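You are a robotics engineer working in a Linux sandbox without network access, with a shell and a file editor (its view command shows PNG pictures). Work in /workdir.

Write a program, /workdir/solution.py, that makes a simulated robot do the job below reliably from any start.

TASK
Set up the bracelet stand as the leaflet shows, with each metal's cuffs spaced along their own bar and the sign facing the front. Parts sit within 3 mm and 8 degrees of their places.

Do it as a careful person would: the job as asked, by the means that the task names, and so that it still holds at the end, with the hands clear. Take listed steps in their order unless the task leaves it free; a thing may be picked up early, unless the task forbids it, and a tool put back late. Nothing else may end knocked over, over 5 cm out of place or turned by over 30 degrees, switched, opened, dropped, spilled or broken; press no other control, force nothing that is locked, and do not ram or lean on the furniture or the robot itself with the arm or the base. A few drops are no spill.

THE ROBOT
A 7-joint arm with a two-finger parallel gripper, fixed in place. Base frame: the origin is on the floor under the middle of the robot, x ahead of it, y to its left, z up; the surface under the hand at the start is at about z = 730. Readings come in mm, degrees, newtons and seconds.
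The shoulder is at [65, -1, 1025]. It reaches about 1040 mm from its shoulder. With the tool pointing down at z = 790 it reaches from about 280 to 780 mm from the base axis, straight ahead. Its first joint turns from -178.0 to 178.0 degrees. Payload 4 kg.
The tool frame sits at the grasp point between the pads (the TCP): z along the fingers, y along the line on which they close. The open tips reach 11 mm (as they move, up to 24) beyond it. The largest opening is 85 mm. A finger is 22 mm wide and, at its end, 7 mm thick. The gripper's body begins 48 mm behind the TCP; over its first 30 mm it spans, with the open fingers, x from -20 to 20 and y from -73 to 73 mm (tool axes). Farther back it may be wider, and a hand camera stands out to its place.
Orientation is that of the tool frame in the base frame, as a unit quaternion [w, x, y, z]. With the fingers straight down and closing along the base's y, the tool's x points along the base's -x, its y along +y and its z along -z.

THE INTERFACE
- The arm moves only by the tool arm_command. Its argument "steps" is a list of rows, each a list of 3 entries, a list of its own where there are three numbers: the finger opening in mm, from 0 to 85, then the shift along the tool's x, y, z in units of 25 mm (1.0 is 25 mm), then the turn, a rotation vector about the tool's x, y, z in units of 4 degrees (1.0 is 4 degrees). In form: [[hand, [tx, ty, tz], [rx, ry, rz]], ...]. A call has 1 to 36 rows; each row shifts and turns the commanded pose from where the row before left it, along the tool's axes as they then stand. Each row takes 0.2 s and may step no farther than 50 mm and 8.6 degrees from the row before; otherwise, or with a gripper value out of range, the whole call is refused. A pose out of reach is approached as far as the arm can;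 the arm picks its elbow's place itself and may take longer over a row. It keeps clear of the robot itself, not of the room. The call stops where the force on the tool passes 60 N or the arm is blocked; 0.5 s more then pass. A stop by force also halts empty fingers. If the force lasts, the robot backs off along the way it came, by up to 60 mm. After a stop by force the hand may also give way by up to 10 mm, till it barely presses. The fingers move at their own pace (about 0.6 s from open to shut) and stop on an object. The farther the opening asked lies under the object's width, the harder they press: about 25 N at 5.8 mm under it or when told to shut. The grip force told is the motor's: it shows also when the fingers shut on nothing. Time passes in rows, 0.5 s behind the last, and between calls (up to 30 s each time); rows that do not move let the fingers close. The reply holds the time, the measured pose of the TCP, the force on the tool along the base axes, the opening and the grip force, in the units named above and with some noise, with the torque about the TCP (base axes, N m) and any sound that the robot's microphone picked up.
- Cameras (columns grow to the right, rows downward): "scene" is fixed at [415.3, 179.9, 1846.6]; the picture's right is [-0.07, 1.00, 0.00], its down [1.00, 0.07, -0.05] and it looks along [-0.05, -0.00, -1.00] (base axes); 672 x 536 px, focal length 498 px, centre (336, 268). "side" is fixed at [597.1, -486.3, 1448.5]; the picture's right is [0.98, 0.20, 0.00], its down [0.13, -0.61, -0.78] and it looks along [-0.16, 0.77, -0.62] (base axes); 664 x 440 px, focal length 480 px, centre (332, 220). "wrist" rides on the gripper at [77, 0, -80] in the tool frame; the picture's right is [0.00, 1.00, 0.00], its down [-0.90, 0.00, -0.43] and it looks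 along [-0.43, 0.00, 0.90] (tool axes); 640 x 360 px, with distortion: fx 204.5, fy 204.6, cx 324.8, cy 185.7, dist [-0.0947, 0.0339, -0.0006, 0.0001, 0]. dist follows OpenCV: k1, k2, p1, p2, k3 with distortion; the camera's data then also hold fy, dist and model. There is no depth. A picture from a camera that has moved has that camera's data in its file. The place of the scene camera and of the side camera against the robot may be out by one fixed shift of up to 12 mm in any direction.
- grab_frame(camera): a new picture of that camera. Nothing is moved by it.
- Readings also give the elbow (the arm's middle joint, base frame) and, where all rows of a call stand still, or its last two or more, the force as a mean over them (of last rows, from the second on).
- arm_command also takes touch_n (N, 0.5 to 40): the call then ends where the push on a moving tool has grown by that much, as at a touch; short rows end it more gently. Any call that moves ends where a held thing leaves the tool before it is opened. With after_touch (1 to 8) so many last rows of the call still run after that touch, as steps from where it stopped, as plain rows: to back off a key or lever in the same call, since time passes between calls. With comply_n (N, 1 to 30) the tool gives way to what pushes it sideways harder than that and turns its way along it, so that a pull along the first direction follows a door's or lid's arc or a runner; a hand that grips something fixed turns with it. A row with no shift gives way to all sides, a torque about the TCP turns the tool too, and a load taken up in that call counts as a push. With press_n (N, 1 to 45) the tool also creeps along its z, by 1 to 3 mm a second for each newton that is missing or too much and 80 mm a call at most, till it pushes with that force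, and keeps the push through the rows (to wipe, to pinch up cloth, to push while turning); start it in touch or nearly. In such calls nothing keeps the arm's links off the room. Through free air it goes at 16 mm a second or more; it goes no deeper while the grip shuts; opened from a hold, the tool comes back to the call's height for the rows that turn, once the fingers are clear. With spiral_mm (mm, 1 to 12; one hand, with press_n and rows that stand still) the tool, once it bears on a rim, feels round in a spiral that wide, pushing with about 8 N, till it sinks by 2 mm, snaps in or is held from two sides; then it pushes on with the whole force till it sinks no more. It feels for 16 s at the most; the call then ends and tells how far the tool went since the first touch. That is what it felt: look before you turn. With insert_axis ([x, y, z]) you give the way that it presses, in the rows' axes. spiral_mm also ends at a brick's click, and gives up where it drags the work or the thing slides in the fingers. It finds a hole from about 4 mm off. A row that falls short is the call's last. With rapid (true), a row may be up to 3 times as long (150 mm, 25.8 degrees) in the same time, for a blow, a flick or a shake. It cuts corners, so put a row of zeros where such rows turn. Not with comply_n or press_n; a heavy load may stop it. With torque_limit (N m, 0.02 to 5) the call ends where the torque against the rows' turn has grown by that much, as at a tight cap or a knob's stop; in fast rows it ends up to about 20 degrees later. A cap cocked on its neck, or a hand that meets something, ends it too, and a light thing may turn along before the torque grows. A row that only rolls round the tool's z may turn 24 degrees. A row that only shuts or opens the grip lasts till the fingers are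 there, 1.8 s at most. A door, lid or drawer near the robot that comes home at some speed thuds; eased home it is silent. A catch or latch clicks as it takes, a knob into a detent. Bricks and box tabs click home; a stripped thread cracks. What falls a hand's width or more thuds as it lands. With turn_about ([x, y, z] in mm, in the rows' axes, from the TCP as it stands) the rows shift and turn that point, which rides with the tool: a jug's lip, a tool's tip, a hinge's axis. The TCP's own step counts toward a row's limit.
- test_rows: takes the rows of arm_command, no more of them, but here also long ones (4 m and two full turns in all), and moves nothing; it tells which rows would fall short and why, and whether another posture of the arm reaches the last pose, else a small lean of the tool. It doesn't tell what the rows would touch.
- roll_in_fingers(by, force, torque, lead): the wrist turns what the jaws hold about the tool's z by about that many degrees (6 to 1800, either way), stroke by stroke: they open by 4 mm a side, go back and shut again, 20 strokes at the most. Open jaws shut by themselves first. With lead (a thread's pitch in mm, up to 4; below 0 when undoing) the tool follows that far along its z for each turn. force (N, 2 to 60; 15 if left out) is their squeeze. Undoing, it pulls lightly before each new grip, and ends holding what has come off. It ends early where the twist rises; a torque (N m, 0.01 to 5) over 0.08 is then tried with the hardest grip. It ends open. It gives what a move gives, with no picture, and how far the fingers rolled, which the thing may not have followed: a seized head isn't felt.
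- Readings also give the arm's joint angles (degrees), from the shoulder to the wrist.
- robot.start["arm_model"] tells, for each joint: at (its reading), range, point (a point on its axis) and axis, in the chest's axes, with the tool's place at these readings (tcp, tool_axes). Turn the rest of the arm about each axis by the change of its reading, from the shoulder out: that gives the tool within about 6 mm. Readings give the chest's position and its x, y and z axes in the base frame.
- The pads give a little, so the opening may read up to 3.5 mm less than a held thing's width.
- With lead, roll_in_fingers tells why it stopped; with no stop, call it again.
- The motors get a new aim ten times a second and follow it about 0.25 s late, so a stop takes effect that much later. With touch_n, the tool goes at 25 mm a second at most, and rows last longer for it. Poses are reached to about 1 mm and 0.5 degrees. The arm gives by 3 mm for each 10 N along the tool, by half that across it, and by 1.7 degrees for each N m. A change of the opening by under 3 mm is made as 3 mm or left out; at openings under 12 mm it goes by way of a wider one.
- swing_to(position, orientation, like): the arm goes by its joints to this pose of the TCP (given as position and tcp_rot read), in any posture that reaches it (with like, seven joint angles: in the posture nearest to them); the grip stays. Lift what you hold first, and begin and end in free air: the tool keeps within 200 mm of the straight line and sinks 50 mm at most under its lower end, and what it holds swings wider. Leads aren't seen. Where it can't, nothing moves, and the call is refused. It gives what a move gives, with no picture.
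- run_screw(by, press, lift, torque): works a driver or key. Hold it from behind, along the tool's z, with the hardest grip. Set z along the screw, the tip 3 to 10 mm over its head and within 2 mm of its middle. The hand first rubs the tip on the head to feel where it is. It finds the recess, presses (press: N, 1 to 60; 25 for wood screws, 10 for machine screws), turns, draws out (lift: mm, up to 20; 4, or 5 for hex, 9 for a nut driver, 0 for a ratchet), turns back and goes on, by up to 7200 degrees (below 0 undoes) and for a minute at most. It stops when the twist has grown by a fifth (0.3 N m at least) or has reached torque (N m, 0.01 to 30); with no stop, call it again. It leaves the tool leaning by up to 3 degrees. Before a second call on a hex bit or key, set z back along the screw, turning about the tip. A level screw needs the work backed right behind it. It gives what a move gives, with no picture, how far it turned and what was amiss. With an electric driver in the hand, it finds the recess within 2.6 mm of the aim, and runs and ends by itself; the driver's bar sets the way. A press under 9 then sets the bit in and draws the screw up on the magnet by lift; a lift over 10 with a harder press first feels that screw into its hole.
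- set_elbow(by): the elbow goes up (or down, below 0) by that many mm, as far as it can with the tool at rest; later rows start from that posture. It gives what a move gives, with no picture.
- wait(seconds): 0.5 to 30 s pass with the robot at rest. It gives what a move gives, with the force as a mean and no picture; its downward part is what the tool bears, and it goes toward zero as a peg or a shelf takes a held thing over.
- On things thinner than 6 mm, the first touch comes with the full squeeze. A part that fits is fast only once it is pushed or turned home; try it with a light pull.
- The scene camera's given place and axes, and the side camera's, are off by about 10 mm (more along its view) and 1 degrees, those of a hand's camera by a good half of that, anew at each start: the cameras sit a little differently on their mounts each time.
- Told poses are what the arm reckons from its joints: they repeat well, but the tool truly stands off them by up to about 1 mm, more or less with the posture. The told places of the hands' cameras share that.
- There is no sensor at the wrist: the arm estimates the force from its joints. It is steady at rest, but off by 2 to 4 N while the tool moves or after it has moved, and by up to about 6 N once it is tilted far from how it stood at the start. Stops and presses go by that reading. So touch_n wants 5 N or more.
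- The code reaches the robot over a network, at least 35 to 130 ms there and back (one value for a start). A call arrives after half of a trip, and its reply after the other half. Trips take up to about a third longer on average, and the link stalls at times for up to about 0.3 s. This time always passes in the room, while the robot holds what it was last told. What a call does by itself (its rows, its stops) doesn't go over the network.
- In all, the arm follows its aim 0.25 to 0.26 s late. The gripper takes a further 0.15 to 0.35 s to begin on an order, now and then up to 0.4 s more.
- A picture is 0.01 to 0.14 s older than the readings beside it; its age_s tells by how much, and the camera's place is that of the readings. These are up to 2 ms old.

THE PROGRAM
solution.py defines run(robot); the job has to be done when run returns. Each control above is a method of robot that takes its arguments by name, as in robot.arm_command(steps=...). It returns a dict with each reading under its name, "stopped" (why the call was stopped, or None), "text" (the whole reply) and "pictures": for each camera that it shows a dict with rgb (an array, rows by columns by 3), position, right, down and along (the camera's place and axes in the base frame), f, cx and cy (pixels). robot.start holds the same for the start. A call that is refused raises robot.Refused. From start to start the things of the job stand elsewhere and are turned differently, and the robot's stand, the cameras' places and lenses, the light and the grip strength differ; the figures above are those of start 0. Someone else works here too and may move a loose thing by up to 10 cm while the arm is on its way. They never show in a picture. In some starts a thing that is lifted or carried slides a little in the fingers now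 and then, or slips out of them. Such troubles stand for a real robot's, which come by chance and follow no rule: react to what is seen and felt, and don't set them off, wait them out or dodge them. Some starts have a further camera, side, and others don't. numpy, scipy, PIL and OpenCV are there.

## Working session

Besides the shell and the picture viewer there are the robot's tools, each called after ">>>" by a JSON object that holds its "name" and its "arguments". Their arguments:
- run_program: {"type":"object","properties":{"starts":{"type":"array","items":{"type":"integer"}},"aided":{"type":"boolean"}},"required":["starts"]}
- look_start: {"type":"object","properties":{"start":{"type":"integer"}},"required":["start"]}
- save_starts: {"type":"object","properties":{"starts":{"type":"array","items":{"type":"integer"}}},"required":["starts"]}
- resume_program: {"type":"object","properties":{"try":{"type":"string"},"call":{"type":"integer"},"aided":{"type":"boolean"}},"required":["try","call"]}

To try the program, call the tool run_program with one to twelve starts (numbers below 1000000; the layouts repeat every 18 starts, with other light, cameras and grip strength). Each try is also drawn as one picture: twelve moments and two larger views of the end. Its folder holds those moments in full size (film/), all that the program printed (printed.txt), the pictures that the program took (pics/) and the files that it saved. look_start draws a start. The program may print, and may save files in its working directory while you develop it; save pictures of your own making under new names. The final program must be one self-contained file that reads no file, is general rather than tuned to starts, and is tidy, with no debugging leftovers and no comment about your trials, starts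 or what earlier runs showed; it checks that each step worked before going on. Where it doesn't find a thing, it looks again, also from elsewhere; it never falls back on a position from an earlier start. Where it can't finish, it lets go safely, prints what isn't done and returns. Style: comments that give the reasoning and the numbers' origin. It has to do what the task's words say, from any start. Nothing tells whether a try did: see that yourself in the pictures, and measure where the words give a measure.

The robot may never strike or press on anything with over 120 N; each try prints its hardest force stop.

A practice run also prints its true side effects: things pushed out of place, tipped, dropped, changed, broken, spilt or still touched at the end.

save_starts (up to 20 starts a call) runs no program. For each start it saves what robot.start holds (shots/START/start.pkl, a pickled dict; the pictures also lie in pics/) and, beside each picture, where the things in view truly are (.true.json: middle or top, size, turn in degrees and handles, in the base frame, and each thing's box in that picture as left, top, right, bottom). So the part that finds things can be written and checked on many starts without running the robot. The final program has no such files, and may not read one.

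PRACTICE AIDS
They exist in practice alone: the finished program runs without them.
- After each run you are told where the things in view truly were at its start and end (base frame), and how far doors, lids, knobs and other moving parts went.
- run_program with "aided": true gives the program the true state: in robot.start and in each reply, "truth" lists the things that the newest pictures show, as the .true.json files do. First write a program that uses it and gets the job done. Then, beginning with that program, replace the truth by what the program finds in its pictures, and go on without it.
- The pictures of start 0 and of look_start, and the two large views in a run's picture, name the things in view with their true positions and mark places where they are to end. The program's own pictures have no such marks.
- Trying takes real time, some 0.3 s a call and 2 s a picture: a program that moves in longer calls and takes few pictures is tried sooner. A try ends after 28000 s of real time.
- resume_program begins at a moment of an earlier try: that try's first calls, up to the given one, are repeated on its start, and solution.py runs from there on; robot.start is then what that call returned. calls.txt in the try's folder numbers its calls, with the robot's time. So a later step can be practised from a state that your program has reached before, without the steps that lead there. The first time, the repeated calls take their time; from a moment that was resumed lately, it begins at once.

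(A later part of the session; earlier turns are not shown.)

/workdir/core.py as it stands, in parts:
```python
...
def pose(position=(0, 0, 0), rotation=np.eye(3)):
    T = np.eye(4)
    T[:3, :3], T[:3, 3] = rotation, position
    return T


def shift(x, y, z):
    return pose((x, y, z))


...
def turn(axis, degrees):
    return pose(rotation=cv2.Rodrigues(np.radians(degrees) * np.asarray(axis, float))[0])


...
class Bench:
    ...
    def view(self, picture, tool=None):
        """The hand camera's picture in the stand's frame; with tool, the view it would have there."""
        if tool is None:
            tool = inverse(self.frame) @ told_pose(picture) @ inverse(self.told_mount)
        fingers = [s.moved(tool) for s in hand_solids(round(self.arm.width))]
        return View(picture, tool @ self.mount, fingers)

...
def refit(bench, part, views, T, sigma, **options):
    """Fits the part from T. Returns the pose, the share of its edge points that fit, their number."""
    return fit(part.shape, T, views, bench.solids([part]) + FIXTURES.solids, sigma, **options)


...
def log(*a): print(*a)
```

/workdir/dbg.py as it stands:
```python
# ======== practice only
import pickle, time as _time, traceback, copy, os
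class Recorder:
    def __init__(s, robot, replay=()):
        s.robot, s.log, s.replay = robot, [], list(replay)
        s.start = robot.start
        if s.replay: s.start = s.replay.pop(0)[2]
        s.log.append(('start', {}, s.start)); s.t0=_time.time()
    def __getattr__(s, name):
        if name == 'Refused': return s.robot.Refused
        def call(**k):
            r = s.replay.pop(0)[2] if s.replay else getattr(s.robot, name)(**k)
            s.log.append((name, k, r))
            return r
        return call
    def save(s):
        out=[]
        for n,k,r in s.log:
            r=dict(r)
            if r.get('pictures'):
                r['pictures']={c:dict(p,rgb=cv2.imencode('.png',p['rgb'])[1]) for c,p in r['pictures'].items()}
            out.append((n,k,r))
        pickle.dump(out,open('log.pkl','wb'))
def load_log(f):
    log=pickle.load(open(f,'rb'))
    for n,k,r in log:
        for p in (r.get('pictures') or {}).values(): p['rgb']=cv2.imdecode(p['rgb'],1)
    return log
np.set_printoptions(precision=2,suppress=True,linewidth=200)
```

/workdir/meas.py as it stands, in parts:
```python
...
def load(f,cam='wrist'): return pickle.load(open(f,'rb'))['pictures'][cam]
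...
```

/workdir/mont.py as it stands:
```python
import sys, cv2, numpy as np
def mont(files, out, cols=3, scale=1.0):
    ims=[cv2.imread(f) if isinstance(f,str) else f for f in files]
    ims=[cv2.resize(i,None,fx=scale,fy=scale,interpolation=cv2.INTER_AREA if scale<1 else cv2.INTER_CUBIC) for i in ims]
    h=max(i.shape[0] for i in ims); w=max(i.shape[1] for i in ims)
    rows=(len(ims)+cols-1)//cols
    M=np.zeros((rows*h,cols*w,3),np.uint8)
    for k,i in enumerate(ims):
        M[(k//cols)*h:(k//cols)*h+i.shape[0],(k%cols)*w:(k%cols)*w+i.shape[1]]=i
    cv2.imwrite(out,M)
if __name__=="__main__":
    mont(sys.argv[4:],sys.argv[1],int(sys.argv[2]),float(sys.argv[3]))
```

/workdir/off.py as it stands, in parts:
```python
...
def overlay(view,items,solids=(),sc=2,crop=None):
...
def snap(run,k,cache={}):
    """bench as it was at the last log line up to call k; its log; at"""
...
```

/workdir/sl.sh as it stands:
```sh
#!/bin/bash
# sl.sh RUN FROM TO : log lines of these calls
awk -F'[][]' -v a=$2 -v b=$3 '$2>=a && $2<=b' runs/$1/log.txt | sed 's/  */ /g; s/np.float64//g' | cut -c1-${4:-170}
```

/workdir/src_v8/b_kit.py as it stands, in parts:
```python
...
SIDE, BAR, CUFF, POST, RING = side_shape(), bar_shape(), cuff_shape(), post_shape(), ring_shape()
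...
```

>>> {"name": "run_program", "arguments": {"starts": [115,116,117,118,119,120,121,122,123,124]}}

```text
start 115: the program ran to its end; ended at 844 s after 480 calls; force stops 0; side effects: none; picture: runs/031_start115/film.png
truly, at the start (base frame, mm): stepped side middle [491.0, 334.0, 811.0], turned -90.0 degrees; stepped side middle [491.0, 286.0, 811.0], turned -90.0 degrees; velvet bar middle [481.0, 234.0, 751.0], turned 0.0 degrees; velvet bar middle [481.0, 179.0, 751.0], turned 0.0 degrees; velvet bar middle [481.0, 124.0, 751.0], turned 0.0 degrees; copper cuff middle [451.0, -378.0, 776.0], turned -90.0 degrees; copper cuff middle [351.0, -330.0, 776.0], turned -90.0 degrees; copper cuff middle [551.0, -426.0, 776.0], turned -90.0 degrees; brass cuff middle [351.0, -426.0, 776.0], turned -90.0 degrees; brass cuff middle [451.0, -330.0, 776.0], turned -90.0 degrees; brass cuff middle [551.0, -378.0, 776.0], turned -90.0 degrees; aluminium cuff middle [551.0, -330.0, 776.0], turned -90.0 degrees; aluminium cuff middle [451.0, -426.0, 776.0], turned -90.0 degrees; aluminium cuff middle [351.0, -378.0, 776.0], turned -90.0 degrees; shop sign middle [319.0, 194.0, 760.0], turned -90.0 degrees; ring post middle [643.0, 92.0, 767.0], turned -41.0 degrees
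truly, at the end (base frame, mm): stepped side middle [421.0, 57.0, 816.0], turned -90.0 degrees; stepped side middle [422.0, -143.0, 816.0], turned -90.0 degrees; velvet bar middle [483.0, -43.0, 878.0], turned -90.0 degrees; velvet bar middle [421.0, -43.0, 848.0], turned -90.0 degrees; velvet bar middle [359.0, -44.0, 818.0], turned -90.0 degrees; copper cuff middle [358.0, -44.0, 805.0], turned -90.0 degrees; copper cuff middle [358.0, 12.0, 805.0], turned -90.0 degrees; copper cuff middle [359.0, -98.0, 805.0], turned -89.0 degrees; brass cuff middle [421.0, 12.0, 835.0], turned -90.0 degrees; brass cuff middle [421.0, -43.0, 835.0], turned -90.0 degrees; brass cuff middle [421.0, -98.0, 835.0], turned -90.0 degrees; aluminium cuff middle [484.0, -97.0, 865.0], turned -88.0 degrees; aluminium cuff middle [483.0, -43.0, 865.0], turned -90.0 degrees; aluminium cuff middle [482.0, 12.0, 865.0], turned -90.0 degrees; shop sign middle [317.0, -43.0, 765.0], turned -90.0 degrees; ring post middle [381.0, -203.0, 782.0], turned 179.0 degrees
The stand is set up.

start 116: the program ran to its end; ended at 1129 s after 637 calls; force stops 0; side effects: none; picture: runs/031_start116/film.png
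truly, at the start (base frame, mm): stepped side middle [252.0, 513.0, 811.0], turned -45.0 degrees; stepped side middle [286.0, 479.0, 811.0], turned -45.0 degrees; velvet bar middle [316.0, 435.0, 751.0], turned 45.0 degrees; velvet bar middle [355.0, 396.0, 751.0], turned 45.0 degrees; velvet bar middle [394.0, 357.0, 751.0], turned 45.0 degrees; copper cuff middle [728.0, -19.0, 776.0], turned -45.0 degrees; copper cuff middle [623.0, -56.0, 776.0], turned -45.0 degrees; copper cuff middle [832.0, 18.0, 776.0], turned -45.0 degrees; brass cuff middle [691.0, -124.0, 776.0], turned -45.0 degrees; brass cuff middle [694.0, 15.0, 776.0], turned -45.0 degrees; brass cuff middle [798.0, 52.0, 776.0], turned -45.0 degrees; aluminium cuff middle [764.0, 86.0, 776.0], turned -45.0 degrees; aluminium cuff middle [762.0, -53.0, 776.0], turned -45.0 degrees; aluminium cuff middle [657.0, -90.0, 776.0], turned -45.0 degrees; shop sign middle [230.0, 292.0, 760.0], turned -45.0 degrees; ring post middle [631.0, 3.0, 776.0], turned 48.0 degrees
truly, at the end (base frame, mm): stepped side middle [398.0, 267.0, 816.0], turned -45.0 degrees; stepped side middle [540.0, 125.0, 816.0], turned -45.0 degrees; velvet bar middle [514.0, 240.0, 878.0], turned -45.0 degrees; velvet bar middle [469.0, 196.0, 848.0], turned -45.0 degrees; velvet bar middle [427.0, 152.0, 818.0], turned -45.0 degrees; copper cuff middle [426.0, 152.0, 805.0], turned -44.0 degrees; copper cuff middle [386.0, 192.0, 805.0], turned -44.0 degrees; copper cuff middle [463.0, 114.0, 805.0], turned -44.0 degrees; brass cuff middle [430.0, 235.0, 835.0], turned -45.0 degrees; brass cuff middle [468.0, 195.0, 835.0], turned -44.0 degrees; brass cuff middle [508.0, 156.0, 835.0], turned -45.0 degrees; aluminium cuff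 middle [553.0, 201.0, 865.0], turned 136.0 degrees; aluminium cuff middle [513.0, 240.0, 865.0], turned -44.0 degrees; aluminium cuff middle [474.0, 279.0, 864.0], turned -45.0 degrees; shop sign middle [396.0, 123.0, 765.0], turned -45.0 degrees; ring post middle [555.0, 55.0, 782.0], turned -46.0 degrees
The stand is set up.

start 117: the program ran to its end; ended at 899 s after 503 calls; force stops 0; side effects: none; picture: runs/031_start117/film.png
truly, at the start (base frame, mm): stepped side middle [217.0, 619.0, 811.0], turned -45.0 degrees; stepped side middle [251.0, 585.0, 811.0], turned -45.0 degrees; velvet bar middle [281.0, 541.0, 751.0], turned 45.0 degrees; velvet bar middle [320.0, 502.0, 751.0], turned 45.0 degrees; velvet bar middle [359.0, 463.0, 751.0], turned 45.0 degrees; copper cuff middle [692.0, 87.0, 776.0], turned -45.0 degrees; copper cuff middle [588.0, 50.0, 776.0], turned -45.0 degrees; copper cuff middle [797.0, 124.0, 776.0], turned -45.0 degrees; brass cuff middle [655.0, -18.0, 776.0], turned -45.0 degrees; brass cuff middle [658.0, 121.0, 776.0], turned -45.0 degrees; brass cuff middle [763.0, 158.0, 776.0], turned -45.0 degrees; aluminium cuff middle [729.0, 192.0, 776.0], turned -45.0 degrees; aluminium cuff middle [726.0, 53.0, 776.0], turned -45.0 degrees; aluminium cuff middle [622.0, 16.0, 776.0], turned -45.0 degrees; shop sign middle [194.0, 398.0, 760.0], turned -45.0 degrees; ring post middle [510.0, 560.0, 767.0], turned 20.0 degrees
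truly, at the end (base frame, mm): stepped side middle [364.0, 373.0, 816.0], turned -45.0 degrees; stepped side middle [505.0, 232.0, 816.0], turned -45.0 degrees; velvet bar middle [478.0, 346.0, 878.0], turned -45.0 degrees; velvet bar middle [435.0, 302.0, 848.0], turned -45.0 degrees; velvet bar middle [390.0, 259.0, 818.0], turned -45.0 degrees; copper cuff middle [389.0, 257.0, 805.0], turned -45.0 degrees; copper cuff middle [351.0, 297.0, 805.0], turned -45.0 degrees; copper cuff middle [429.0, 219.0, 805.0], turned -45.0 degrees; brass cuff middle [395.0, 340.0, 835.0], turned -45.0 degrees; brass cuff middle [432.0, 302.0, 835.0], turned -45.0 degrees; brass cuff middle [472.0, 263.0, 835.0], turned -45.0 degrees; aluminium cuff middle [517.0, 307.0, 865.0], turned -45.0 degrees; aluminium cuff middle [478.0, 346.0, 865.0], turned -43.0 degrees; aluminium cuff middle [439.0, 385.0, 865.0], turned -45.0 degrees; shop sign middle [361.0, 229.0, 765.0], turned -45.0 degrees; ring post middle [519.0, 162.0, 782.0], turned -135.0 degrees
The stand is set up.

start 118: the program ran to its end; ended at 994 s after 530 calls; force stops 0; side effects: none; picture: runs/031_start118/film.png
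truly, at the start (base frame, mm): stepped side middle [491.0, 284.0, 811.0], turned -90.0 degrees; stepped side middle [491.0, 236.0, 811.0], turned -90.0 degrees; velvet bar middle [481.0, 184.0, 751.0], turned 0.0 degrees; velvet bar middle [481.0, 129.0, 751.0], turned 0.0 degrees; velvet bar middle [481.0, 74.0, 751.0], turned 0.0 degrees; copper cuff middle [451.0, -428.0, 776.0], turned -90.0 degrees; copper cuff middle [351.0, -380.0, 776.0], turned -90.0 degrees; copper cuff middle [551.0, -476.0, 776.0], turned -90.0 degrees; brass cuff middle [351.0, -476.0, 776.0], turned -90.0 degrees; brass cuff middle [451.0, -380.0, 776.0], turned -90.0 degrees; brass cuff middle [551.0, -428.0, 776.0], turned -90.0 degrees; aluminium cuff middle [551.0, -380.0, 776.0], turned -90.0 degrees; aluminium cuff middle [451.0, -476.0, 776.0], turned -90.0 degrees; aluminium cuff middle [351.0, -428.0, 776.0], turned -90.0 degrees; shop sign middle [319.0, 144.0, 760.0], turned -90.0 degrees; ring post middle [630.0, -291.0, 767.0], turned -18.0 degrees
truly, at the end (base frame, mm): stepped side middle [422.0, 7.0, 816.0], turned -90.0 degrees; stepped side middle [421.0, -193.0, 816.0], turned -90.0 degrees; velvet bar middle [484.0, -92.0, 878.0], turned -90.0 degrees; velvet bar middle [422.0, -93.0, 848.0], turned -90.0 degrees; velvet bar middle [360.0, -93.0, 818.0], turned 90.0 degrees; copper cuff middle [359.0, -93.0, 805.0], turned -89.0 degrees; copper cuff middle [359.0, -38.0, 805.0], turned -90.0 degrees; copper cuff middle [360.0, -148.0, 805.0], turned -88.0 degrees; brass cuff middle [421.0, -38.0, 835.0], turned -89.0 degrees; brass cuff middle [422.0, -93.0, 835.0], turned -90.0 degrees; brass cuff middle [421.0, -148.0, 835.0], turned -90.0 degrees;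 aluminium cuff middle [483.0, -148.0, 865.0], turned -90.0 degrees; aluminium cuff middle [484.0, -93.0, 865.0], turned -90.0 degrees; aluminium cuff middle [484.0, -38.0, 865.0], turned -90.0 degrees; shop sign middle [317.0, -94.0, 765.0], turned -90.0 degrees; ring post middle [381.0, -253.0, 782.0], turned 179.0 degrees
Trouble: the bar is not where it was.
The stand is set up.

start 119: the program ran to its end; ended at 861 s after 479 calls; force stops 0; side effects: none; picture: runs/031_start119/film.png
truly, at the start (base frame, mm): stepped side middle [441.0, 184.0, 811.0], turned -90.0 degrees; stepped side middle [441.0, 136.0, 811.0], turned -90.0 degrees; velvet bar middle [431.0, 84.0, 751.0], turned 0.0 degrees; velvet bar middle [431.0, 29.0, 751.0], turned 0.0 degrees; velvet bar middle [431.0, -26.0, 751.0], turned 0.0 degrees; copper cuff middle [401.0, -528.0, 776.0], turned -90.0 degrees; copper cuff middle [301.0, -480.0, 776.0], turned -90.0 degrees; copper cuff middle [501.0, -576.0, 776.0], turned -90.0 degrees; brass cuff middle [301.0, -576.0, 776.0], turned -90.0 degrees; brass cuff middle [401.0, -480.0, 776.0], turned -90.0 degrees; brass cuff middle [501.0, -528.0, 776.0], turned -90.0 degrees; aluminium cuff middle [501.0, -480.0, 776.0], turned -90.0 degrees; aluminium cuff middle [401.0, -576.0, 776.0], turned -90.0 degrees; aluminium cuff middle [301.0, -528.0, 776.0], turned -90.0 degrees; shop sign middle [269.0, 44.0, 760.0], turned -90.0 degrees; ring post middle [589.0, 3.0, 767.0], turned 102.0 degrees
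truly, at the end (base frame, mm): stepped side middle [372.0, -93.0, 816.0], turned -90.0 degrees; stepped side middle [371.0, -293.0, 816.0], turned -90.0 degrees; velvet bar middle [433.0, -193.0, 878.0], turned -90.0 degrees; velvet bar middle [371.0, -193.0, 848.0], turned -90.0 degrees; velvet bar middle [309.0, -193.0, 818.0], turned -90.0 degrees; copper cuff middle [309.0, -194.0, 805.0], turned -90.0 degrees; copper cuff middle [309.0, -139.0, 805.0], turned -90.0 degrees; copper cuff middle [308.0, -248.0, 805.0], turned -90.0 degrees; brass cuff middle [371.0, -138.0, 835.0], turned -90.0 degrees; brass cuff middle [371.0, -193.0, 835.0], turned -90.0 degrees; brass cuff middle [370.0, -248.0, 835.0], turned -90.0 degrees; aluminium cuff middle [433.0, -248.0, 865.0], turned -89.0 degrees; aluminium cuff middle [433.0, -194.0, 865.0], turned -90.0 degrees; aluminium cuff middle [433.0, -138.0, 865.0], turned -90.0 degrees; shop sign middle [267.0, -193.0, 765.0], turned -90.0 degrees; ring post middle [331.0, -353.0, 782.0], turned -90.0 degrees
The stand is set up.

start 120: the program ran to its end; ended at 1204 s after 631 calls; force stops 0; side effects: none; picture: runs/031_start120/film.png
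truly, at the start (base frame, mm): stepped side middle [441.0, 284.0, 811.0], turned -90.0 degrees; stepped side middle [441.0, 236.0, 811.0], turned -90.0 degrees; velvet bar middle [431.0, 184.0, 751.0], turned 0.0 degrees; velvet bar middle [431.0, 129.0, 751.0], turned 0.0 degrees; velvet bar middle [431.0, 74.0, 751.0], turned 0.0 degrees; copper cuff middle [401.0, -428.0, 776.0], turned -90.0 degrees; copper cuff middle [301.0, -380.0, 776.0], turned -90.0 degrees; copper cuff middle [501.0, -476.0, 776.0], turned -90.0 degrees; brass cuff middle [301.0, -476.0, 776.0], turned -90.0 degrees; brass cuff middle [401.0, -380.0, 776.0], turned -90.0 degrees; brass cuff middle [501.0, -428.0, 776.0], turned -90.0 degrees; aluminium cuff middle [501.0, -380.0, 776.0], turned -90.0 degrees; aluminium cuff middle [401.0, -476.0, 776.0], turned -90.0 degrees; aluminium cuff middle [301.0, -428.0, 776.0], turned -90.0 degrees; shop sign middle [269.0, 144.0, 760.0], turned -90.0 degrees; ring post middle [546.0, -40.0, 776.0], turned -157.0 degrees
truly, at the end (base frame, mm): stepped side middle [372.0, 7.0, 816.0], turned -90.0 degrees; stepped side middle [371.0, -193.0, 816.0], turned -90.0 degrees; velvet bar middle [434.0, -92.0, 878.0], turned -90.0 degrees; velvet bar middle [372.0, -92.0, 848.0], turned -90.0 degrees; velvet bar middle [310.0, -92.0, 818.0], turned -90.0 degrees; copper cuff middle [310.0, -93.0, 805.0], turned -90.0 degrees; copper cuff middle [310.0, -38.0, 805.0], turned -90.0 degrees; copper cuff middle [310.0, -148.0, 805.0], turned -90.0 degrees; brass cuff middle [372.0, -38.0, 835.0], turned -90.0 degrees; brass cuff middle [371.0, -94.0, 835.0], turned -90.0 degrees; brass cuff middle [371.0, -148.0, 835.0], turned -90.0 degrees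; aluminium cuff middle [434.0, -148.0, 865.0], turned -90.0 degrees; aluminium cuff middle [434.0, -93.0, 865.0], turned -90.0 degrees; aluminium cuff middle [433.0, -39.0, 865.0], turned -90.0 degrees; shop sign middle [267.0, -94.0, 765.0], turned -90.0 degrees; ring post middle [331.0, -253.0, 782.0], turned 90.0 degrees
Trouble: the bar slipped out of the fingers.
Trouble: the silver ring is not where it was.
Trouble: the sign slipped out of the fingers.
The stand is set up.

start 121: the program ran to its end; ended at 884 s after 483 calls; force stops 0; side effects: none; picture: runs/031_start121/film.png
truly, at the start (base frame, mm): stepped side middle [491.0, 384.0, 811.0], turned -90.0 degrees; stepped side middle [491.0, 336.0, 811.0], turned -90.0 degrees; velvet bar middle [481.0, 284.0, 751.0], turned 0.0 degrees; velvet bar middle [481.0, 229.0, 751.0], turned 0.0 degrees; velvet bar middle [481.0, 174.0, 751.0], turned 0.0 degrees; copper cuff middle [451.0, -328.0, 776.0], turned -90.0 degrees; copper cuff middle [351.0, -280.0, 776.0], turned -90.0 degrees; copper cuff middle [551.0, -376.0, 776.0], turned -90.0 degrees; brass cuff middle [351.0, -376.0, 776.0], turned -90.0 degrees; brass cuff middle [451.0, -280.0, 776.0], turned -90.0 degrees; brass cuff middle [551.0, -328.0, 776.0], turned -90.0 degrees; aluminium cuff middle [551.0, -280.0, 776.0], turned -90.0 degrees; aluminium cuff middle [451.0, -376.0, 776.0], turned -90.0 degrees; aluminium cuff middle [351.0, -328.0, 776.0], turned -90.0 degrees; shop sign middle [319.0, 244.0, 760.0], turned -90.0 degrees; ring post middle [585.0, -73.0, 776.0], turned 81.0 degrees
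truly, at the end (base frame, mm): stepped side middle [421.0, 107.0, 816.0], turned -90.0 degrees; stepped side middle [421.0, -93.0, 816.0], turned -90.0 degrees; velvet bar middle [483.0, 7.0, 878.0], turned -90.0 degrees; velvet bar middle [421.0, 7.0, 848.0], turned -90.0 degrees; velvet bar middle [359.0, 8.0, 818.0], turned -90.0 degrees; copper cuff middle [359.0, 7.0, 805.0], turned -89.0 degrees; copper cuff middle [359.0, 62.0, 805.0], turned -89.0 degrees; copper cuff middle [359.0, -48.0, 805.0], turned -89.0 degrees; brass cuff middle [421.0, 62.0, 835.0], turned -90.0 degrees; brass cuff middle [421.0, 8.0, 835.0], turned -89.0 degrees; brass cuff middle [422.0, -48.0, 835.0], turned -90.0 degrees; aluminium cuff middle [483.0, -48.0, 865.0], turned -89.0 degrees; aluminium cuff middle [483.0, 7.0, 865.0], turned -90.0 degrees; aluminium cuff middle [482.0, 62.0, 865.0], turned -90.0 degrees; shop sign middle [317.0, 7.0, 765.0], turned -90.0 degrees; ring post middle [381.0, -153.0, 782.0], turned 0.0 degrees
The stand is set up.

start 122: the program ran to its end; ended at 1007 s after 540 calls; force stops 0; side effects: none; picture: runs/031_start122/film.png
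truly, at the start (base frame, mm): stepped side middle [111.0, 654.0, 811.0], turned -45.0 degrees; stepped side middle [145.0, 620.0, 811.0], turned -45.0 degrees; velvet bar middle [175.0, 576.0, 751.0], turned 45.0 degrees; velvet bar middle [214.0, 537.0, 751.0], turned 45.0 degrees; velvet bar middle [252.0, 499.0, 751.0], turned 45.0 degrees; copper cuff middle [586.0, 122.0, 776.0], turned -45.0 degrees; copper cuff middle [482.0, 86.0, 776.0], turned -45.0 degrees; copper cuff middle [691.0, 159.0, 776.0], turned -45.0 degrees; brass cuff middle [549.0, 18.0, 776.0], turned -45.0 degrees; brass cuff middle [552.0, 156.0, 776.0], turned -45.0 degrees; brass cuff middle [657.0, 193.0, 776.0], turned -45.0 degrees; aluminium cuff middle [623.0, 227.0, 776.0], turned -45.0 degrees; aluminium cuff middle [620.0, 88.0, 776.0], turned -45.0 degrees; aluminium cuff middle [515.0, 52.0, 776.0], turned -45.0 degrees; shop sign middle [88.0, 433.0, 760.0], turned -45.0 degrees; ring post middle [641.0, 345.0, 767.0], turned 140.0 degrees
truly, at the end (base frame, mm): stepped side middle [257.0, 409.0, 816.0], turned -45.0 degrees; stepped side middle [399.0, 267.0, 816.0], turned -45.0 degrees; velvet bar middle [372.0, 382.0, 878.0], turned 135.0 degrees; velvet bar middle [329.0, 338.0, 848.0], turned 135.0 degrees; velvet bar middle [284.0, 294.0, 818.0], turned 135.0 degrees; copper cuff middle [284.0, 294.0, 805.0], turned -45.0 degrees; copper cuff middle [245.0, 333.0, 805.0], turned -45.0 degrees; copper cuff middle [322.0, 255.0, 805.0], turned -45.0 degrees; brass cuff middle [288.0, 376.0, 835.0], turned -44.0 degrees; brass cuff middle [328.0, 338.0, 835.0], turned -45.0 degrees; brass cuff middle [367.0, 300.0, 835.0], turned -45.0 degrees; aluminium cuff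 middle [411.0, 343.0, 865.0], turned -45.0 degrees; aluminium cuff middle [372.0, 382.0, 865.0], turned -45.0 degrees; aluminium cuff middle [333.0, 420.0, 865.0], turned -45.0 degrees; shop sign middle [254.0, 264.0, 765.0], turned -45.0 degrees; ring post middle [413.0, 196.0, 782.0], turned -45.0 degrees
Trouble: the fingers, at 6 mm, do not hold the sign as they should.
The stand is set up.

start 123: the program ran to its end; ended at 915 s after 494 calls; force stops 0; side effects: none; picture: runs/031_start123/film.png
truly, at the start (base frame, mm): stepped side middle [441.0, 284.0, 811.0], turned -90.0 degrees; stepped side middle [441.0, 236.0, 811.0], turned -90.0 degrees; velvet bar middle [431.0, 184.0, 751.0], turned 0.0 degrees; velvet bar middle [431.0, 129.0, 751.0], turned 0.0 degrees; velvet bar middle [431.0, 74.0, 751.0], turned 0.0 degrees; copper cuff middle [401.0, -428.0, 776.0], turned -90.0 degrees; copper cuff middle [301.0, -380.0, 776.0], turned -90.0 degrees; copper cuff middle [501.0, -476.0, 776.0], turned -90.0 degrees; brass cuff middle [301.0, -476.0, 776.0], turned -90.0 degrees; brass cuff middle [401.0, -380.0, 776.0], turned -90.0 degrees; brass cuff middle [501.0, -428.0, 776.0], turned -90.0 degrees; aluminium cuff middle [501.0, -380.0, 776.0], turned -90.0 degrees; aluminium cuff middle [401.0, -476.0, 776.0], turned -90.0 degrees; aluminium cuff middle [301.0, -428.0, 776.0], turned -90.0 degrees; shop sign middle [269.0, 144.0, 760.0], turned -90.0 degrees; ring post middle [572.0, -155.0, 767.0], turned -123.0 degrees
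truly, at the end (base frame, mm): stepped side middle [372.0, 7.0, 816.0], turned -90.0 degrees; stepped side middle [371.0, -193.0, 816.0], turned -90.0 degrees; velvet bar middle [433.0, -93.0, 878.0], turned 90.0 degrees; velvet bar middle [371.0, -92.0, 848.0], turned -90.0 degrees; velvet bar middle [309.0, -93.0, 818.0], turned -90.0 degrees; copper cuff middle [308.0, -93.0, 805.0], turned -89.0 degrees; copper cuff middle [309.0, -38.0, 805.0], turned -90.0 degrees; copper cuff middle [308.0, -147.0, 805.0], turned -90.0 degrees; brass cuff middle [372.0, -38.0, 835.0], turned -90.0 degrees; brass cuff middle [371.0, -94.0, 835.0], turned -90.0 degrees; brass cuff middle [371.0, -148.0, 835.0], turned -91.0 degrees; aluminium cuff middle [434.0, -148.0, 865.0], turned 90.0 degrees; aluminium cuff middle [432.0, -93.0, 865.0], turned -90.0 degrees; aluminium cuff middle [434.0, -38.0, 865.0], turned -90.0 degrees; shop sign middle [267.0, -93.0, 765.0], turned -90.0 degrees; ring post middle [331.0, -253.0, 782.0], turned -180.0 degrees
Trouble: the bar is not where it was.
The stand is set up.

start 124: the program ran to its end; ended at 855 s after 486 calls; force stops 0; side effects: none; picture: runs/031_start124/film.png
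truly, at the start (base frame, mm): stepped side middle [491.0, 284.0, 811.0], turned -90.0 degrees; stepped side middle [491.0, 236.0, 811.0], turned -90.0 degrees; velvet bar middle [481.0, 184.0, 751.0], turned 0.0 degrees; velvet bar middle [481.0, 129.0, 751.0], turned 0.0 degrees; velvet bar middle [481.0, 74.0, 751.0], turned 0.0 degrees; copper cuff middle [451.0, -428.0, 776.0], turned -90.0 degrees; copper cuff middle [351.0, -380.0, 776.0], turned -90.0 degrees; copper cuff middle [551.0, -476.0, 776.0], turned -90.0 degrees; brass cuff middle [351.0, -476.0, 776.0], turned -90.0 degrees; brass cuff middle [451.0, -380.0, 776.0], turned -90.0 degrees; brass cuff middle [551.0, -428.0, 776.0], turned -90.0 degrees; aluminium cuff middle [551.0, -380.0, 776.0], turned -90.0 degrees; aluminium cuff middle [451.0, -476.0, 776.0], turned -90.0 degrees; aluminium cuff middle [351.0, -428.0, 776.0], turned -90.0 degrees; shop sign middle [319.0, 144.0, 760.0], turned -90.0 degrees; ring post middle [270.0, -212.0, 767.0], turned -133.0 degrees
truly, at the end (base frame, mm): stepped side middle [421.0, 7.0, 816.0], turned -90.0 degrees; stepped side middle [421.0, -193.0, 816.0], turned -90.0 degrees; velvet bar middle [483.0, -93.0, 878.0], turned -90.0 degrees; velvet bar middle [421.0, -92.0, 848.0], turned -90.0 degrees; velvet bar middle [359.0, -93.0, 818.0], turned -90.0 degrees; copper cuff middle [358.0, -93.0, 805.0], turned -90.0 degrees; copper cuff middle [359.0, -38.0, 805.0], turned -90.0 degrees; copper cuff middle [359.0, -148.0, 805.0], turned -90.0 degrees; brass cuff middle [421.0, -37.0, 835.0], turned -90.0 degrees; brass cuff middle [421.0, -94.0, 835.0], turned -90.0 degrees; brass cuff middle [421.0, -148.0, 835.0], turned -90.0 degrees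; aluminium cuff middle [481.0, -147.0, 865.0], turned -89.0 degrees; aluminium cuff middle [482.0, -92.0, 865.0], turned -90.0 degrees; aluminium cuff middle [483.0, -37.0, 865.0], turned -90.0 degrees; shop sign middle [317.0, -94.0, 765.0], turned -90.0 degrees; ring post middle [381.0, -253.0, 782.0], turned 180.0 degrees
The stand is set up.
```

```bash
cd /workdir && cat t56.py; cat > t61.py <<'EOF'
from off import *
# time course of one cuff's offset in all later pictures
run=sys.argv[1]; u,v=float(sys.argv[2]),float(sys.argv[3])
S=pickle.load(open(f'runs/{run}/snaps.pkl','rb'))
z={-62:46,0:76,62:106}[int(v)]
k0=min(k for k,s in S.items() if any(c=='Cuff' and T is not None and np.linalg.norm(T[:3,3]-(u,v,z))<4 for c,n,T,l in s['things']))
b,lg,at=snap(run,k0); out=[]
for k in range(k0,len(lg)):
    if lg[k][0]!='grab_frame': continue
    b,lg,at=snap(run,k); view=at(k)
    c=min((t for t in b.things if isinstance(t,Cuff)),key=lambda t:np.linalg.norm(t.T[:3,3]-(u,v,z)))
    d=np.linalg.norm(view.eye-(u,v,z))
    if d>260: continue
    T,sh,seen=refit(b,c,[view],shift(u,v,z),(2,3,0.5,3,2,3))
    if seen>40 and sh>0.55: out.append(f"{k} t={[r for n,a,r in lg[:k+1] if 'clock' in r][-1]['clock']:.0f} d={d:.0f} {(T[:3,3]-(u,v,z)).round(1)} {sh:.2f}")
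print(run,u,v); print('\n'.join(out))
EOF
export OMP_NUM_THREADS=1; python3 t61.py 029_start112 0 62 & python3 t61.py 031_start117 0 0 > /tmp/o2; wait; cat /tmp/o2
```

```text
import glob,re,collections,numpy as np
np.set_printoptions(precision=2,suppress=True,linewidth=200)
A=lambda s:[float(x) for x in re.split(r'[ ,]+',s.strip('[] '))]
import sys; LO,HI=int(sys.argv[1]),int(sys.argv[2]); rows=[]
for f in sorted(glob.glob('runs/*/log.txt')):
    run=f.split('/')[1]
    if not LO<=int(run[:3])<=HI: continue
    seat=None;hand=None;slid=0;down=None
    for l in open(f):
        if '] plan' in l: seat=None; slid=0; pl=l; hands=[]
        if ' slid ' in l: slid=1
        m=re.search(r'in hand (\[.*?\])',l)
        if m: hands.append(A(m.group(1)))
        m=re.search(r'down \w+ (\[.*?\])',l)
        if m: down=A(m.group(1))
        m=re.match(r'\[(\d+)\]\s+seat (\d) (\w+) (\[.*?\]) (\[.*?\]) (\[.*?\])',l)
        if m: seat=(int(m.group(2)),m.group(3)=='True',A(m.group(4)),A(m.group(6)))
        m=re.search(r'inspect (\w+) cuff (\[.*?\]) ([\d.]+) (\d+)',l)
        if m and seat and 'nudge' not in pl:
            d=A(m.group(2)); pm=re.search(r'cuff ([\d.-]+) ([\d.]+) (\d+) (\[.*?\])',pl); P=A(pm.group(4))
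            if float(m.group(3))>0.75 and pm.group(2)=='13' and abs(P[1])<70 and abs(P[0])<60 and not seat[1] and not slid:
                s=-1 if abs(P[5])>90 else 1
                rows.append([s*d[0],s*d[1],d[2],*seat[2],s,P[1],*(np.array(hands[-1])-hands[0]),*hands[0],int(run[:3])*1000+int(run.split('start')[1])])
            seat=None
R=np.array(rows); print(len(R))
print('mean',R[:,:6].mean(0),'sd',R[:,:6].std(0))
for s in (1,-1): print(s,(R[:,6]==s).sum(),R[R[:,6]==s,:6].mean(0),R[R[:,6]==s,:6].std(0))
for v in (62,0,-62): print(v,(R[:,7]==v).sum(),R[R[:,7]==v,:6].mean(0),R[R[:,7]==v,:6].std(0))
print('corr with v',np.array([np.corrcoef(R[:,1],R[:,k])[0,1] for k in range(20)]))
print('corr with u',np.array([np.corrcoef(R[:,0],R[:,k])[0,1] for k in range(20)]))
print(np.percentile(R[:,1],[0,2,10,25,50,75,90,98,100]))
print(np.percentile(np.linalg.norm(R[:,:3],axis=1),[50,75,90,95,98,100]))
for r in np.unique(R[:,-1]): print(int(r),R[R[:,-1]==r,1])
029_start112 0.0 62.0
232 t=480 d=169 [ 0.1 -3.4  0.1] 1.00
236 t=486 d=130 [-0.1 -2.5  0.7] 0.66
239 t=489 d=161 [-1.4 -2.6 -0.1] 0.58
243 t=496 d=172 [-0.2 -3.1  0.1] 0.96
247 t=502 d=113 [-0.1 -2.8  0.1] 0.88
249 t=503 d=115 [-0.1 -1.7  0.1] 0.88
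253 t=508 d=173 [-0.2  1.9  0. ] 0.98
265 t=526 d=191 [-0.7  1.4 -0.1] 0.90
270 t=536 d=179 [-0.7  1.6 -0.2] 0.88
283 t=558 d=151 [ 0.4  1.2 -0.2] 0.77
288 t=567 d=141 [ 0.2  1.4 -0.1] 0.76
302 t=588 d=144 [-0.1  1.7 -0. ] 1.00
307 t=597 d=131 [-0.2  1.4  0. ] 0.90
321 t=617 d=154 [-0.4  1.6 -0.2] 0.78
326 t=627 d=141 [-0.4  1.4 -0.1] 0.69
477 t=894 d=214 [ 1.3 -2.2 -0.2] 0.58
484 t=904 d=214 [-1.8  3.1  0.1] 0.77
489 t=911 d=217 [-0.7  2.3 -0.1] 0.80
505 t=940 d=219 [-1.6  2.4  0.2] 0.74
507 t=944 d=160 [-0.6  1.6 -0.1] 0.84
509 t=948 d=177 [0.1 2.  0.1] 0.69
031_start117 0.0 0.0
279 t=518 d=176 [-0.4  3.7 -0. ] 0.85
293 t=537 d=195 [-1.6 -3.1 -0.1] 0.79
298 t=546 d=185 [-1.5 -2.7 -0. ] 0.74
311 t=563 d=159 [-0.7 -2.4 -0. ] 0.79
316 t=572 d=147 [-0.6 -2.4 -0.1] 0.78
330 t=593 d=149 [-0.4 -2.3  0.1] 0.98
335 t=602 d=139 [-0.7 -2.3  0. ] 0.90
337 t=603 d=136 [-0.9 -2.6  0. ] 0.92
347 t=615 d=140 [-0.9 -2.3 -0.1] 0.92
349 t=620 d=235 [0.8 0.  0.1] 0.91
352 t=631 d=245 [-1.5 -2.3 -0.1] 0.74
354 t=636 d=143 [-0.5 -2.4  0. ] 0.88
364 t=648 d=143 [-0.  -2.2 -0. ] 0.95
378 t=670 d=165 [-0.9 -2.4  0.1] 0.73
383 t=679 d=155 [-1.2 -2.5 -0.2] 0.67
455 t=812 d=204 [-1.4 -2.4  0.2] 0.58
461 t=821 d=203 [-0.3 -2.7  0.2] 0.75
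483 t=861 d=184 [-1.9 -2.  -0. ] 0.74
488 t=868 d=194 [-1.4 -1.8 -0.2] 0.67
498 t=888 d=238 [-1.6 -2.5  0.1] 0.73
502 t=895 d=199 [-0.5 -2.6 -0.1] 0.71
```

```bash
cd /workdir && ./sl.sh 029_start112 218 256 150; echo; ./sl.sh 031_start117 264 292 150; for r in runs/026_* runs/029_* runs/031_*; do echo $r nudges $(grep -c "plan nudge" $r/log.txt) $(grep -E "inspect .* cuff" $r/log.txt | sed -E 's/.*cuff \[ *([-0-9.]+) +([-0-9.]+).*/\2/' | tr '\n' ' '); done
```

```text
[218] aluminium cuff at [383.6 29.93 17.55 0.03 -1.2 0.27] moved [ 0.7 -0.03 0.02 -0. -1.32 0.29] 0.92
[220] down False [-0.4 -0.4 -0.55 0.12 0.09 0.23] [-1.1, -0.2, 2.6] [5.2, 52.5, 0.4, 72.9, -3.6, 50.1, 42.4]
[222] in hand [-0.09 -0.4 1.37 0.13 1.08 -0.54] 0.8 44 12.8
[224] in hand [-0.09 -0.33 2.03 0.11 3.84 -0.48] 0.79 47 12.8
[224] slid [-0.07 0.06 0.65 -0. 2.76 0.06]
[227] in hand [-0.02 -0.35 1.44 0.08 1.47 -0.46] 0.71 52 12.8
[229] seat 0 False [0.01 0.4 1.9 ] [-1.6, -0.5, 6.6] [44.8, 34.8, -0.2, 90.3, 0.3, 52.0, -0.2]
[232] inspect aluminium cuff [ 0.05 -2.91 0.24 -0.19 -0.62 1.06] 1.0 59 1.0 []
[236] inspect aluminium cuff [ 0.05 -3. 0.79 0.37 -0.66 1.02] 0.82 151 0.82 []
[239] inspect aluminium cuff [-0.04 -3.15 0.58 2.27 -0.47 0.9 ] 0.73 247 0.73 []
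[239] plan nudge aluminium cuff 4.3 13 [ 0. 62. 105.8 0. 0. 0. ]
[243] aluminium cuff at [ 0.43 58.86 106.43 2.26 -1.41 1.44] moved [ 0.47 0.01 0.05 -0.01 -0.93 0.56] 1.0
[245] down False [-0.56 -0.23 0.09 0.11 0.14 0.11] [-0.2, 0.0, 1.2] [45.8, 32.1, 0.6, 96.8, 1.3, 43.8, 0.1]
[247] in hand [-0.12 -0. 1.47 0.15 2.95 -0.2 ] 0.88 48 12.8
[249] in hand [-0.12 -0. 1.36 0.15 2.48 -0.22] 0.96 46 12.8
[253] inspect aluminium cuff [-0.16 1.44 -0.02 -0. -0.36 1.1 ] 0.98 54 0.98 []
[253] plan aluminium cuff 4.1 13 1 [ 55. 62. 105.8 0. 0. 0. ]
[256] aluminium cuff at [287.69 130.15 17.46 0.27 -1.46 0.52] moved [ 0.97 -0. 0. -0. -1.28 0.39] 1.0

[264] brass cuff at [287.42 29.85 17.03 0.05 -0.99 0.44] moved [ 0.93 -0.11 0.04 -0.01 -1.15 0.67] 1.0
[266] down False [-0.27 -0.43 1.24 -0.08 0.04 -0.45] [-0.2, 0.2, -0.4] [9.9, 52.0, -0.7, 74.2, 1.7, 53.2, 34.5]
[268] in hand [-0.01 -0.1 -0.3 0.03 -0.11 -0.2 ] 1.0 44 12.8
[270] in hand [ 0.01 -0.12 0.25 0.07 0.33 -0.24] 0.95 44 12.8
[274] in hand [-0. -0.09 -0.44 0.06 0.35 -0.15] 0.93 44 12.8
[276] seat 0 False [-0.78 0.24 1.01] [0.1, -0.4, -0.2] [36.5, 33.4, -2.9, 100.8, 2.1, 45.8, 4.9]
[279] inspect brass cuff [-0.36 0.17 0.02 -0.04 -1.23 0.84] 0.83 53 0.83 []
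[279] plan brass cuff 4.1 13 1 [55. 0. 75.8 0. 0. 0. ]
[283] brass cuff at [335.24 130.15 17.26 0.08 -0.45 -0. ] moved [ 0.35 -0.01 0. -0. -0.31 -0.22] 1.0
[285] down False [-0. 0.03 -0.11 -0.18 0.03 0.42] [-1.1, -1.6, -0.3] [11.2, 68.8, -1.6, 35.6, 1.9, 75.2, 32.4]
[287] in hand [-0.02 -0.15 -0.69 0.08 -0.71 -0.3 ] 0.88 51 12.8
[289] in hand [-0.01 -0.17 -0.79 0.06 -0.01 -0.28] 0.96 46 12.8
runs/026_start101 nudges 2 -1.13 0.43 -0.17 -0.98 -2.44 -2.38 -2.44 0.12 -2.01 -0.51 -0.21 -0.27 0.17
runs/026_start102 nudges 1 -0.28 -0.27 -0.82 -0.98 -0.07 -3.3 -2.62 -2.62 -0.65 -1.58 -0.79 -1.44
runs/026_start103 nudges 0 -0.7 -1.04 -0.77 -1.28 -0.74 -0.31 -0.88 -0.93 -0.45
runs/026_start104 nudges 1 0.47 0.47 -1.5 -0.29 -2.04 -0.6 -0.01 0.5 -0.62 0.07
runs/026_start105 nudges 3 -3.06 -3.34 -3.52 -0.35 -1.83 0.47 0.39 -0.13 1.58 -1.71 -0.12 -0.71 0.05 -1.11 -0.67 -0.98 -0.67 -0.72
runs/026_start106 nudges 2 -0.77 -0.53 -0.12 -2.02 0.94 1.4 0.45 0.8 0.18 1.1
runs/029_start107 nudges 0 0.6 -0.06 -0.95 -1.58 -1.24 -0.02 -0.24 -1.35 -0.42
runs/029_start108 nudges 1 -1.87 -2.1 -0.96 -1.36 1.3 0.42 0.15 -0.72 -0.44 -0.22
runs/029_start109 nudges 0 -0.94 -0.47 -0.72 -1.07 0.19 -1.4 -0.42 -0.32 -0.19
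runs/029_start110 nudges 1 -0.72 -1.95 -1.69 -1.75 1.07 -0.66 -0.65 -0.57 -0.58 -0.72
runs/029_start111 nudges 2 -1.25 0.29 -0.61 -0.06 -1.36 -2.22 0.24 0.3 -0.21 -1.97 -0.1
runs/029_start112 nudges 2 -3.02 -3.03 -3.1 -0.25 -2.91 -3. -3.15 1.44 -0.51 -0.18 -0.97 0.09 -0.38 -1.19 -1.07
runs/029_start113 nudges 2 -0.59 -2.03 -0.02 -0.17 0.72 -0.02 0.44 -1.81 -2.11 -1.54 0.83
runs/029_start114 nudges 1 -2.25 -1.94 -0.37 0.7 0.2 -0.85 -0.53 -0.09 -0.94 -1.01 -0.88
runs/031_start115 nudges 1 -1.48 -1.01 -2.19 0.34 -1.59 -0.1 -0.41 -0.74 -1.11 -0.09
runs/031_start116 nudges 5 -1.83 -2.75 -3.55 -3.55 -2.86 -3.49 -3.46 -2.4 -3.14 -3.14 -2.03 -1.64 0.02 1.13 -0.02 -1.28 -2.62 -2.47 -2.48 -0.9 -1.11 -0.89
runs/031_start117 nudges 3 -1.14 -1.92 -0.74 -0.48 0.07 0.17 -0.14 -0.93 -1.99 -2.89 -1.61 -0.78 -2.18 -1.09
runs/031_start118 nudges 0 0.2 0.3 -0.39 -0.07 -0.03 -0.06 -0.98 -0.83 0.31
runs/031_start119 nudges 0 -0.03 0.1 0.01 -0.87 -0.93 -1.39 -0.11 -0.2 -0.68
runs/031_start120 nudges 0 -0.2 0.43 0.75 -2.78 0.72 -2.59 0.33 -2.91 0.25 0.66 0.38 0.57
runs/031_start121 nudges 1 -0.8 -0.34 0.45 -0.15 -0.83 -2.71 -2.79 -2.73 -0.09 0.39 -0.27 0.04
runs/031_start122 nudges 1 -0.59 0.39 0.23 -0.86 0.83 -0.87 -0.52 -0.63 -0.57 -0.75
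runs/031_start123 nudges 0 0.47 -1.58 -1.23 -0.32 -0.74 -0.4 -0.55 -1.44 -0.81
runs/031_start124 nudges 2 -0.43 -0.96 -1.07 -2.48 -2.52 -2.41 -2.14 -0.09 0.07 0.35 -0.38 -0.98 0.03
```

```bash
cd /workdir && export OMP_NUM_THREADS=1; python3 t56.py 26 31 | head -12; python3 t56.py 14 22 | head -12; cat > t62.py <<'EOF'
from off import *
run=sys.argv[1]; ims=[]
P=np.array([float(x) for x in sys.argv[2].split(',')])
for k in map(int,sys.argv[3:]):
    b,lg,at=snap(run,k); view=at(k)
    ims.append(overlay(view,[(CUFF,shift(*P))],sc=4,crop=(P,55)))
cv2.imwrite('v/pic.png',np.hstack(ims))
EOF
python3 t62.py 031_start117 0,0,76 274 279 330; sed -n '/^def cuff_shape/,/^def post_shape/p' src/b_kit.py; grep -n "^CUFF\|^RAIL" src/b_kit.py
```

```text
181
mean [ 0.27 -0.57  0.06  0.12  0.19  0.86] sd [0.56 0.8  0.09 0.45 0.52 0.5 ]
1 177 [ 0.28 -0.58  0.06  0.12  0.2   0.85] [0.56 0.8  0.09 0.45 0.52 0.49]
-1 4 [-0.15  0.04  0.12  0.2  -0.13  1.36] [0.37 0.51 0.04 0.32 0.35 0.4 ]
62 57 [ 0.29 -0.58  0.11  0.13  0.2   1.04] [0.68 0.82 0.07 0.46 0.49 0.52]
0 58 [ 0.22 -0.63  0.03  0.06  0.18  0.86] [0.49 0.89 0.09 0.43 0.54 0.53]
-62 66 [ 0.29 -0.5   0.03  0.16  0.19  0.71] [0.51 0.69 0.09 0.45 0.52 0.39]
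corr with v [ 0.03  1.   -0.61 -0.04 -0.19 -0.16 -0.11 -0.04 -0.06 -0.03 -0.1   0.08 -0.12 -0.1  -0.01  0.1  -0.16  0.04 -0.21  0.07]
corr with u [ 1.    0.03  0.04  0.74  0.12 -0.08  0.11 -0.01  0.04  0.08 -0.18  0.06 -0.07 -0.03  0.02  0.05 -0.09 -0.05 -0.06  0.04]
[-3.06 -2.6  -1.59 -0.98 -0.51 -0.02  0.39  0.82  1.3 ]
[0.87 1.39 1.81 2.06 2.66 3.07]
26101 [-1.13 -0.43  0.17 -0.98 -2.01 -0.21 -0.27  0.17]
def cuff_shape():
    def arc(radius, count):                          # the gap at the bottom spans 64 degrees
        angles = np.radians(np.linspace(-58, 238, count))
        return radius * np.c_[np.cos(angles), np.sin(angles)]

    outline = np.vstack([arc(CUFF_RADIUS, 45), arc(CUFF_RADIUS - CUFF_WALL, 45)[::-1]])
    middle = arc(CUFF_RADIUS - CUFF_WALL / 2, 15)
    solids = [link(a, b, 1.2, CUFF_WIDTH) for a, b in zip(middle, middle[1:])]
    return Shape([prism_edges(outline, CUFF_WIDTH, creases=False)], solids, HALF_TURN)


def post_shape():
14:CUFF_RADIUS, CUFF_WALL, CUFF_WIDTH = 29, 1.8, 13
15:CUFF_PLACES = (-55, 0, 55)                           # along the bar, from the view "from above"
16:CUFF_METALS = ("copper", "brass", "aluminium")       # front to back, as the leaflet showsTraceback (most recent call last):
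  File "/workdir/t56.py", line 20, in <module>
    d=A(m.group(2)); pm=re.search(r'cuff ([\d.-]+) ([\d.]+) (\d+) (\[.*?\])',pl); P=A(pm.group(4))
                                                                                      ^^^^^^^^
AttributeError: 'NoneType' object has no attribute 'group'
```

View /workdir/v/pic.png

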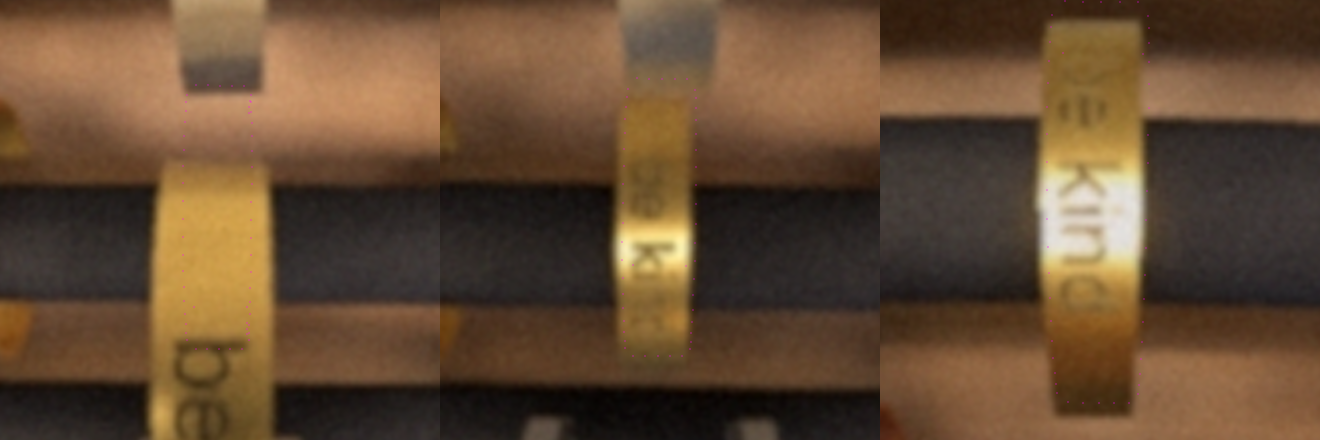

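```bash
cd /workdir && export OMP_NUM_THREADS=1; cat > t63.py <<'EOF'
from off import *
import re
ims=[]
for run in sorted(glob.glob('runs/02[69]_*')+glob.glob('runs/031_*')):
    run=run[5:]; L=open(f'runs/{run}/log.txt').read().split('\n')
    for i,l in enumerate(L[:-3]):
        if all('inspect' in x and 'cuff' in x for x in L[i:i+3]):
            ks=[int(x[1:].split(']')[0]) for x in L[i:i+3]]
            b,lg,at=snap(run,ks[-1]); S=b.things
            views=[at(k) for k in sorted(set(ks))]
            pl=[x for x in L[:i] if 'plan' in x][-1]; P=np.array([float(x) for x in pl.split('[')[-1].strip(' ]').split()])
            c=min((t for t in b.things if isinstance(t,Cuff)),key=lambda t:np.linalg.norm(t.T[:3,3]-P[:3]))
            fits=[refit(b,c,views,pose(c.T[:3,3])@turn(X,a),(1,1,0.5,0.01,2,3),reaches=(1.5,1.5)) for a in range(-16,17,2)]
            print(run,ks,(c.T[:3,3]-P[:3]).round(1),[round(f[1]*100) for f in fits])
            if len(ims)<8 and len(views)>1: ims.append(overlay(views[-1],[(CUFF,pose(c.T[:3,3]))],sc=3,crop=(c.T[:3,3],60)))
while len(ims)<8: ims.append(ims[0]*0)
cv2.imwrite('v/pic.png',np.vstack([np.hstack(ims[:4]),np.hstack(ims[4:])]))
EOF
python3 t63.py
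```

```text
026_start101 [222, 225, 229] [-0.5 -2.4  0.5] [76, 77, 83, 79, 79, 77, 75, 74, 73, 75, 74, 74, 74, 71, 76, 75, 71]
026_start102 [353, 355, 355] [-0.3 -3.3  0.4] [85, 83, 82, 86, 86, 82, 80, 77, 79, 78, 79, 75, 74, 77, 73, 74, 74]
026_start105 [195, 199, 203] [ 0.6 -3.3  0.9] [77, 77, 80, 78, 76, 76, 77, 75, 78, 76, 76, 76, 74, 76, 77, 79, 75]
029_start112 [194, 198, 201] [ 0.7 -3.   1. ] [73, 77, 79, 78, 72, 72, 70, 70, 73, 70, 69, 70, 72, 70, 71, 72, 69]
029_start112 [232, 236, 239] [ 0.1 -3.   0.8] [72, 70, 75, 78, 73, 71, 72, 72, 70, 71, 72, 71, 69, 70, 71, 72, 71]
031_start116 [243, 247, 251] [-1.4 -3.5  0.7] [69, 70, 75, 71, 68, 67, 67, 69, 65, 69, 68, 67, 67, 68, 70, 71, 68]
031_start116 [265, 269, 272] [ 0.5 -3.5  0.5] [74, 75, 75, 72, 75, 74, 69, 74, 73, 73, 70, 73, 73, 71, 76, 75, 69]
031_start116 [286, 289, 292] [-0.1 -3.1  0.7] [68, 65, 64, 64, 67, 64, 66, 67, 66, 67, 67, 67, 67, 67, 70, 65, 65]
031_start116 [416, 418, 420] [ 0.1 -2.5  0.5] [86, 85, 80, 84, 82, 82, 83, 84, 84, 84, 81, 82, 82, 81, 84, 81, 82]
031_start117 [347, 349, 352] [-1.2 -1.6  0.3] [74, 75, 75, 77, 79, 71, 74, 71, 74, 75, 72, 73, 72, 70, 72, 72, 68]
031_start121 [284, 287, 290] [ 0.6 -2.8  0.5] [80, 81, 83, 81, 78, 80, 78, 76, 77, 75, 78, 76, 76, 75, 71, 71, 70]
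031_start124 [237, 239, 241] [ 0.2 -2.5  0.5] [77, 79, 81, 78, 78, 75, 75, 76, 75, 75, 72, 74, 74, 72, 73, 70, 70]
```

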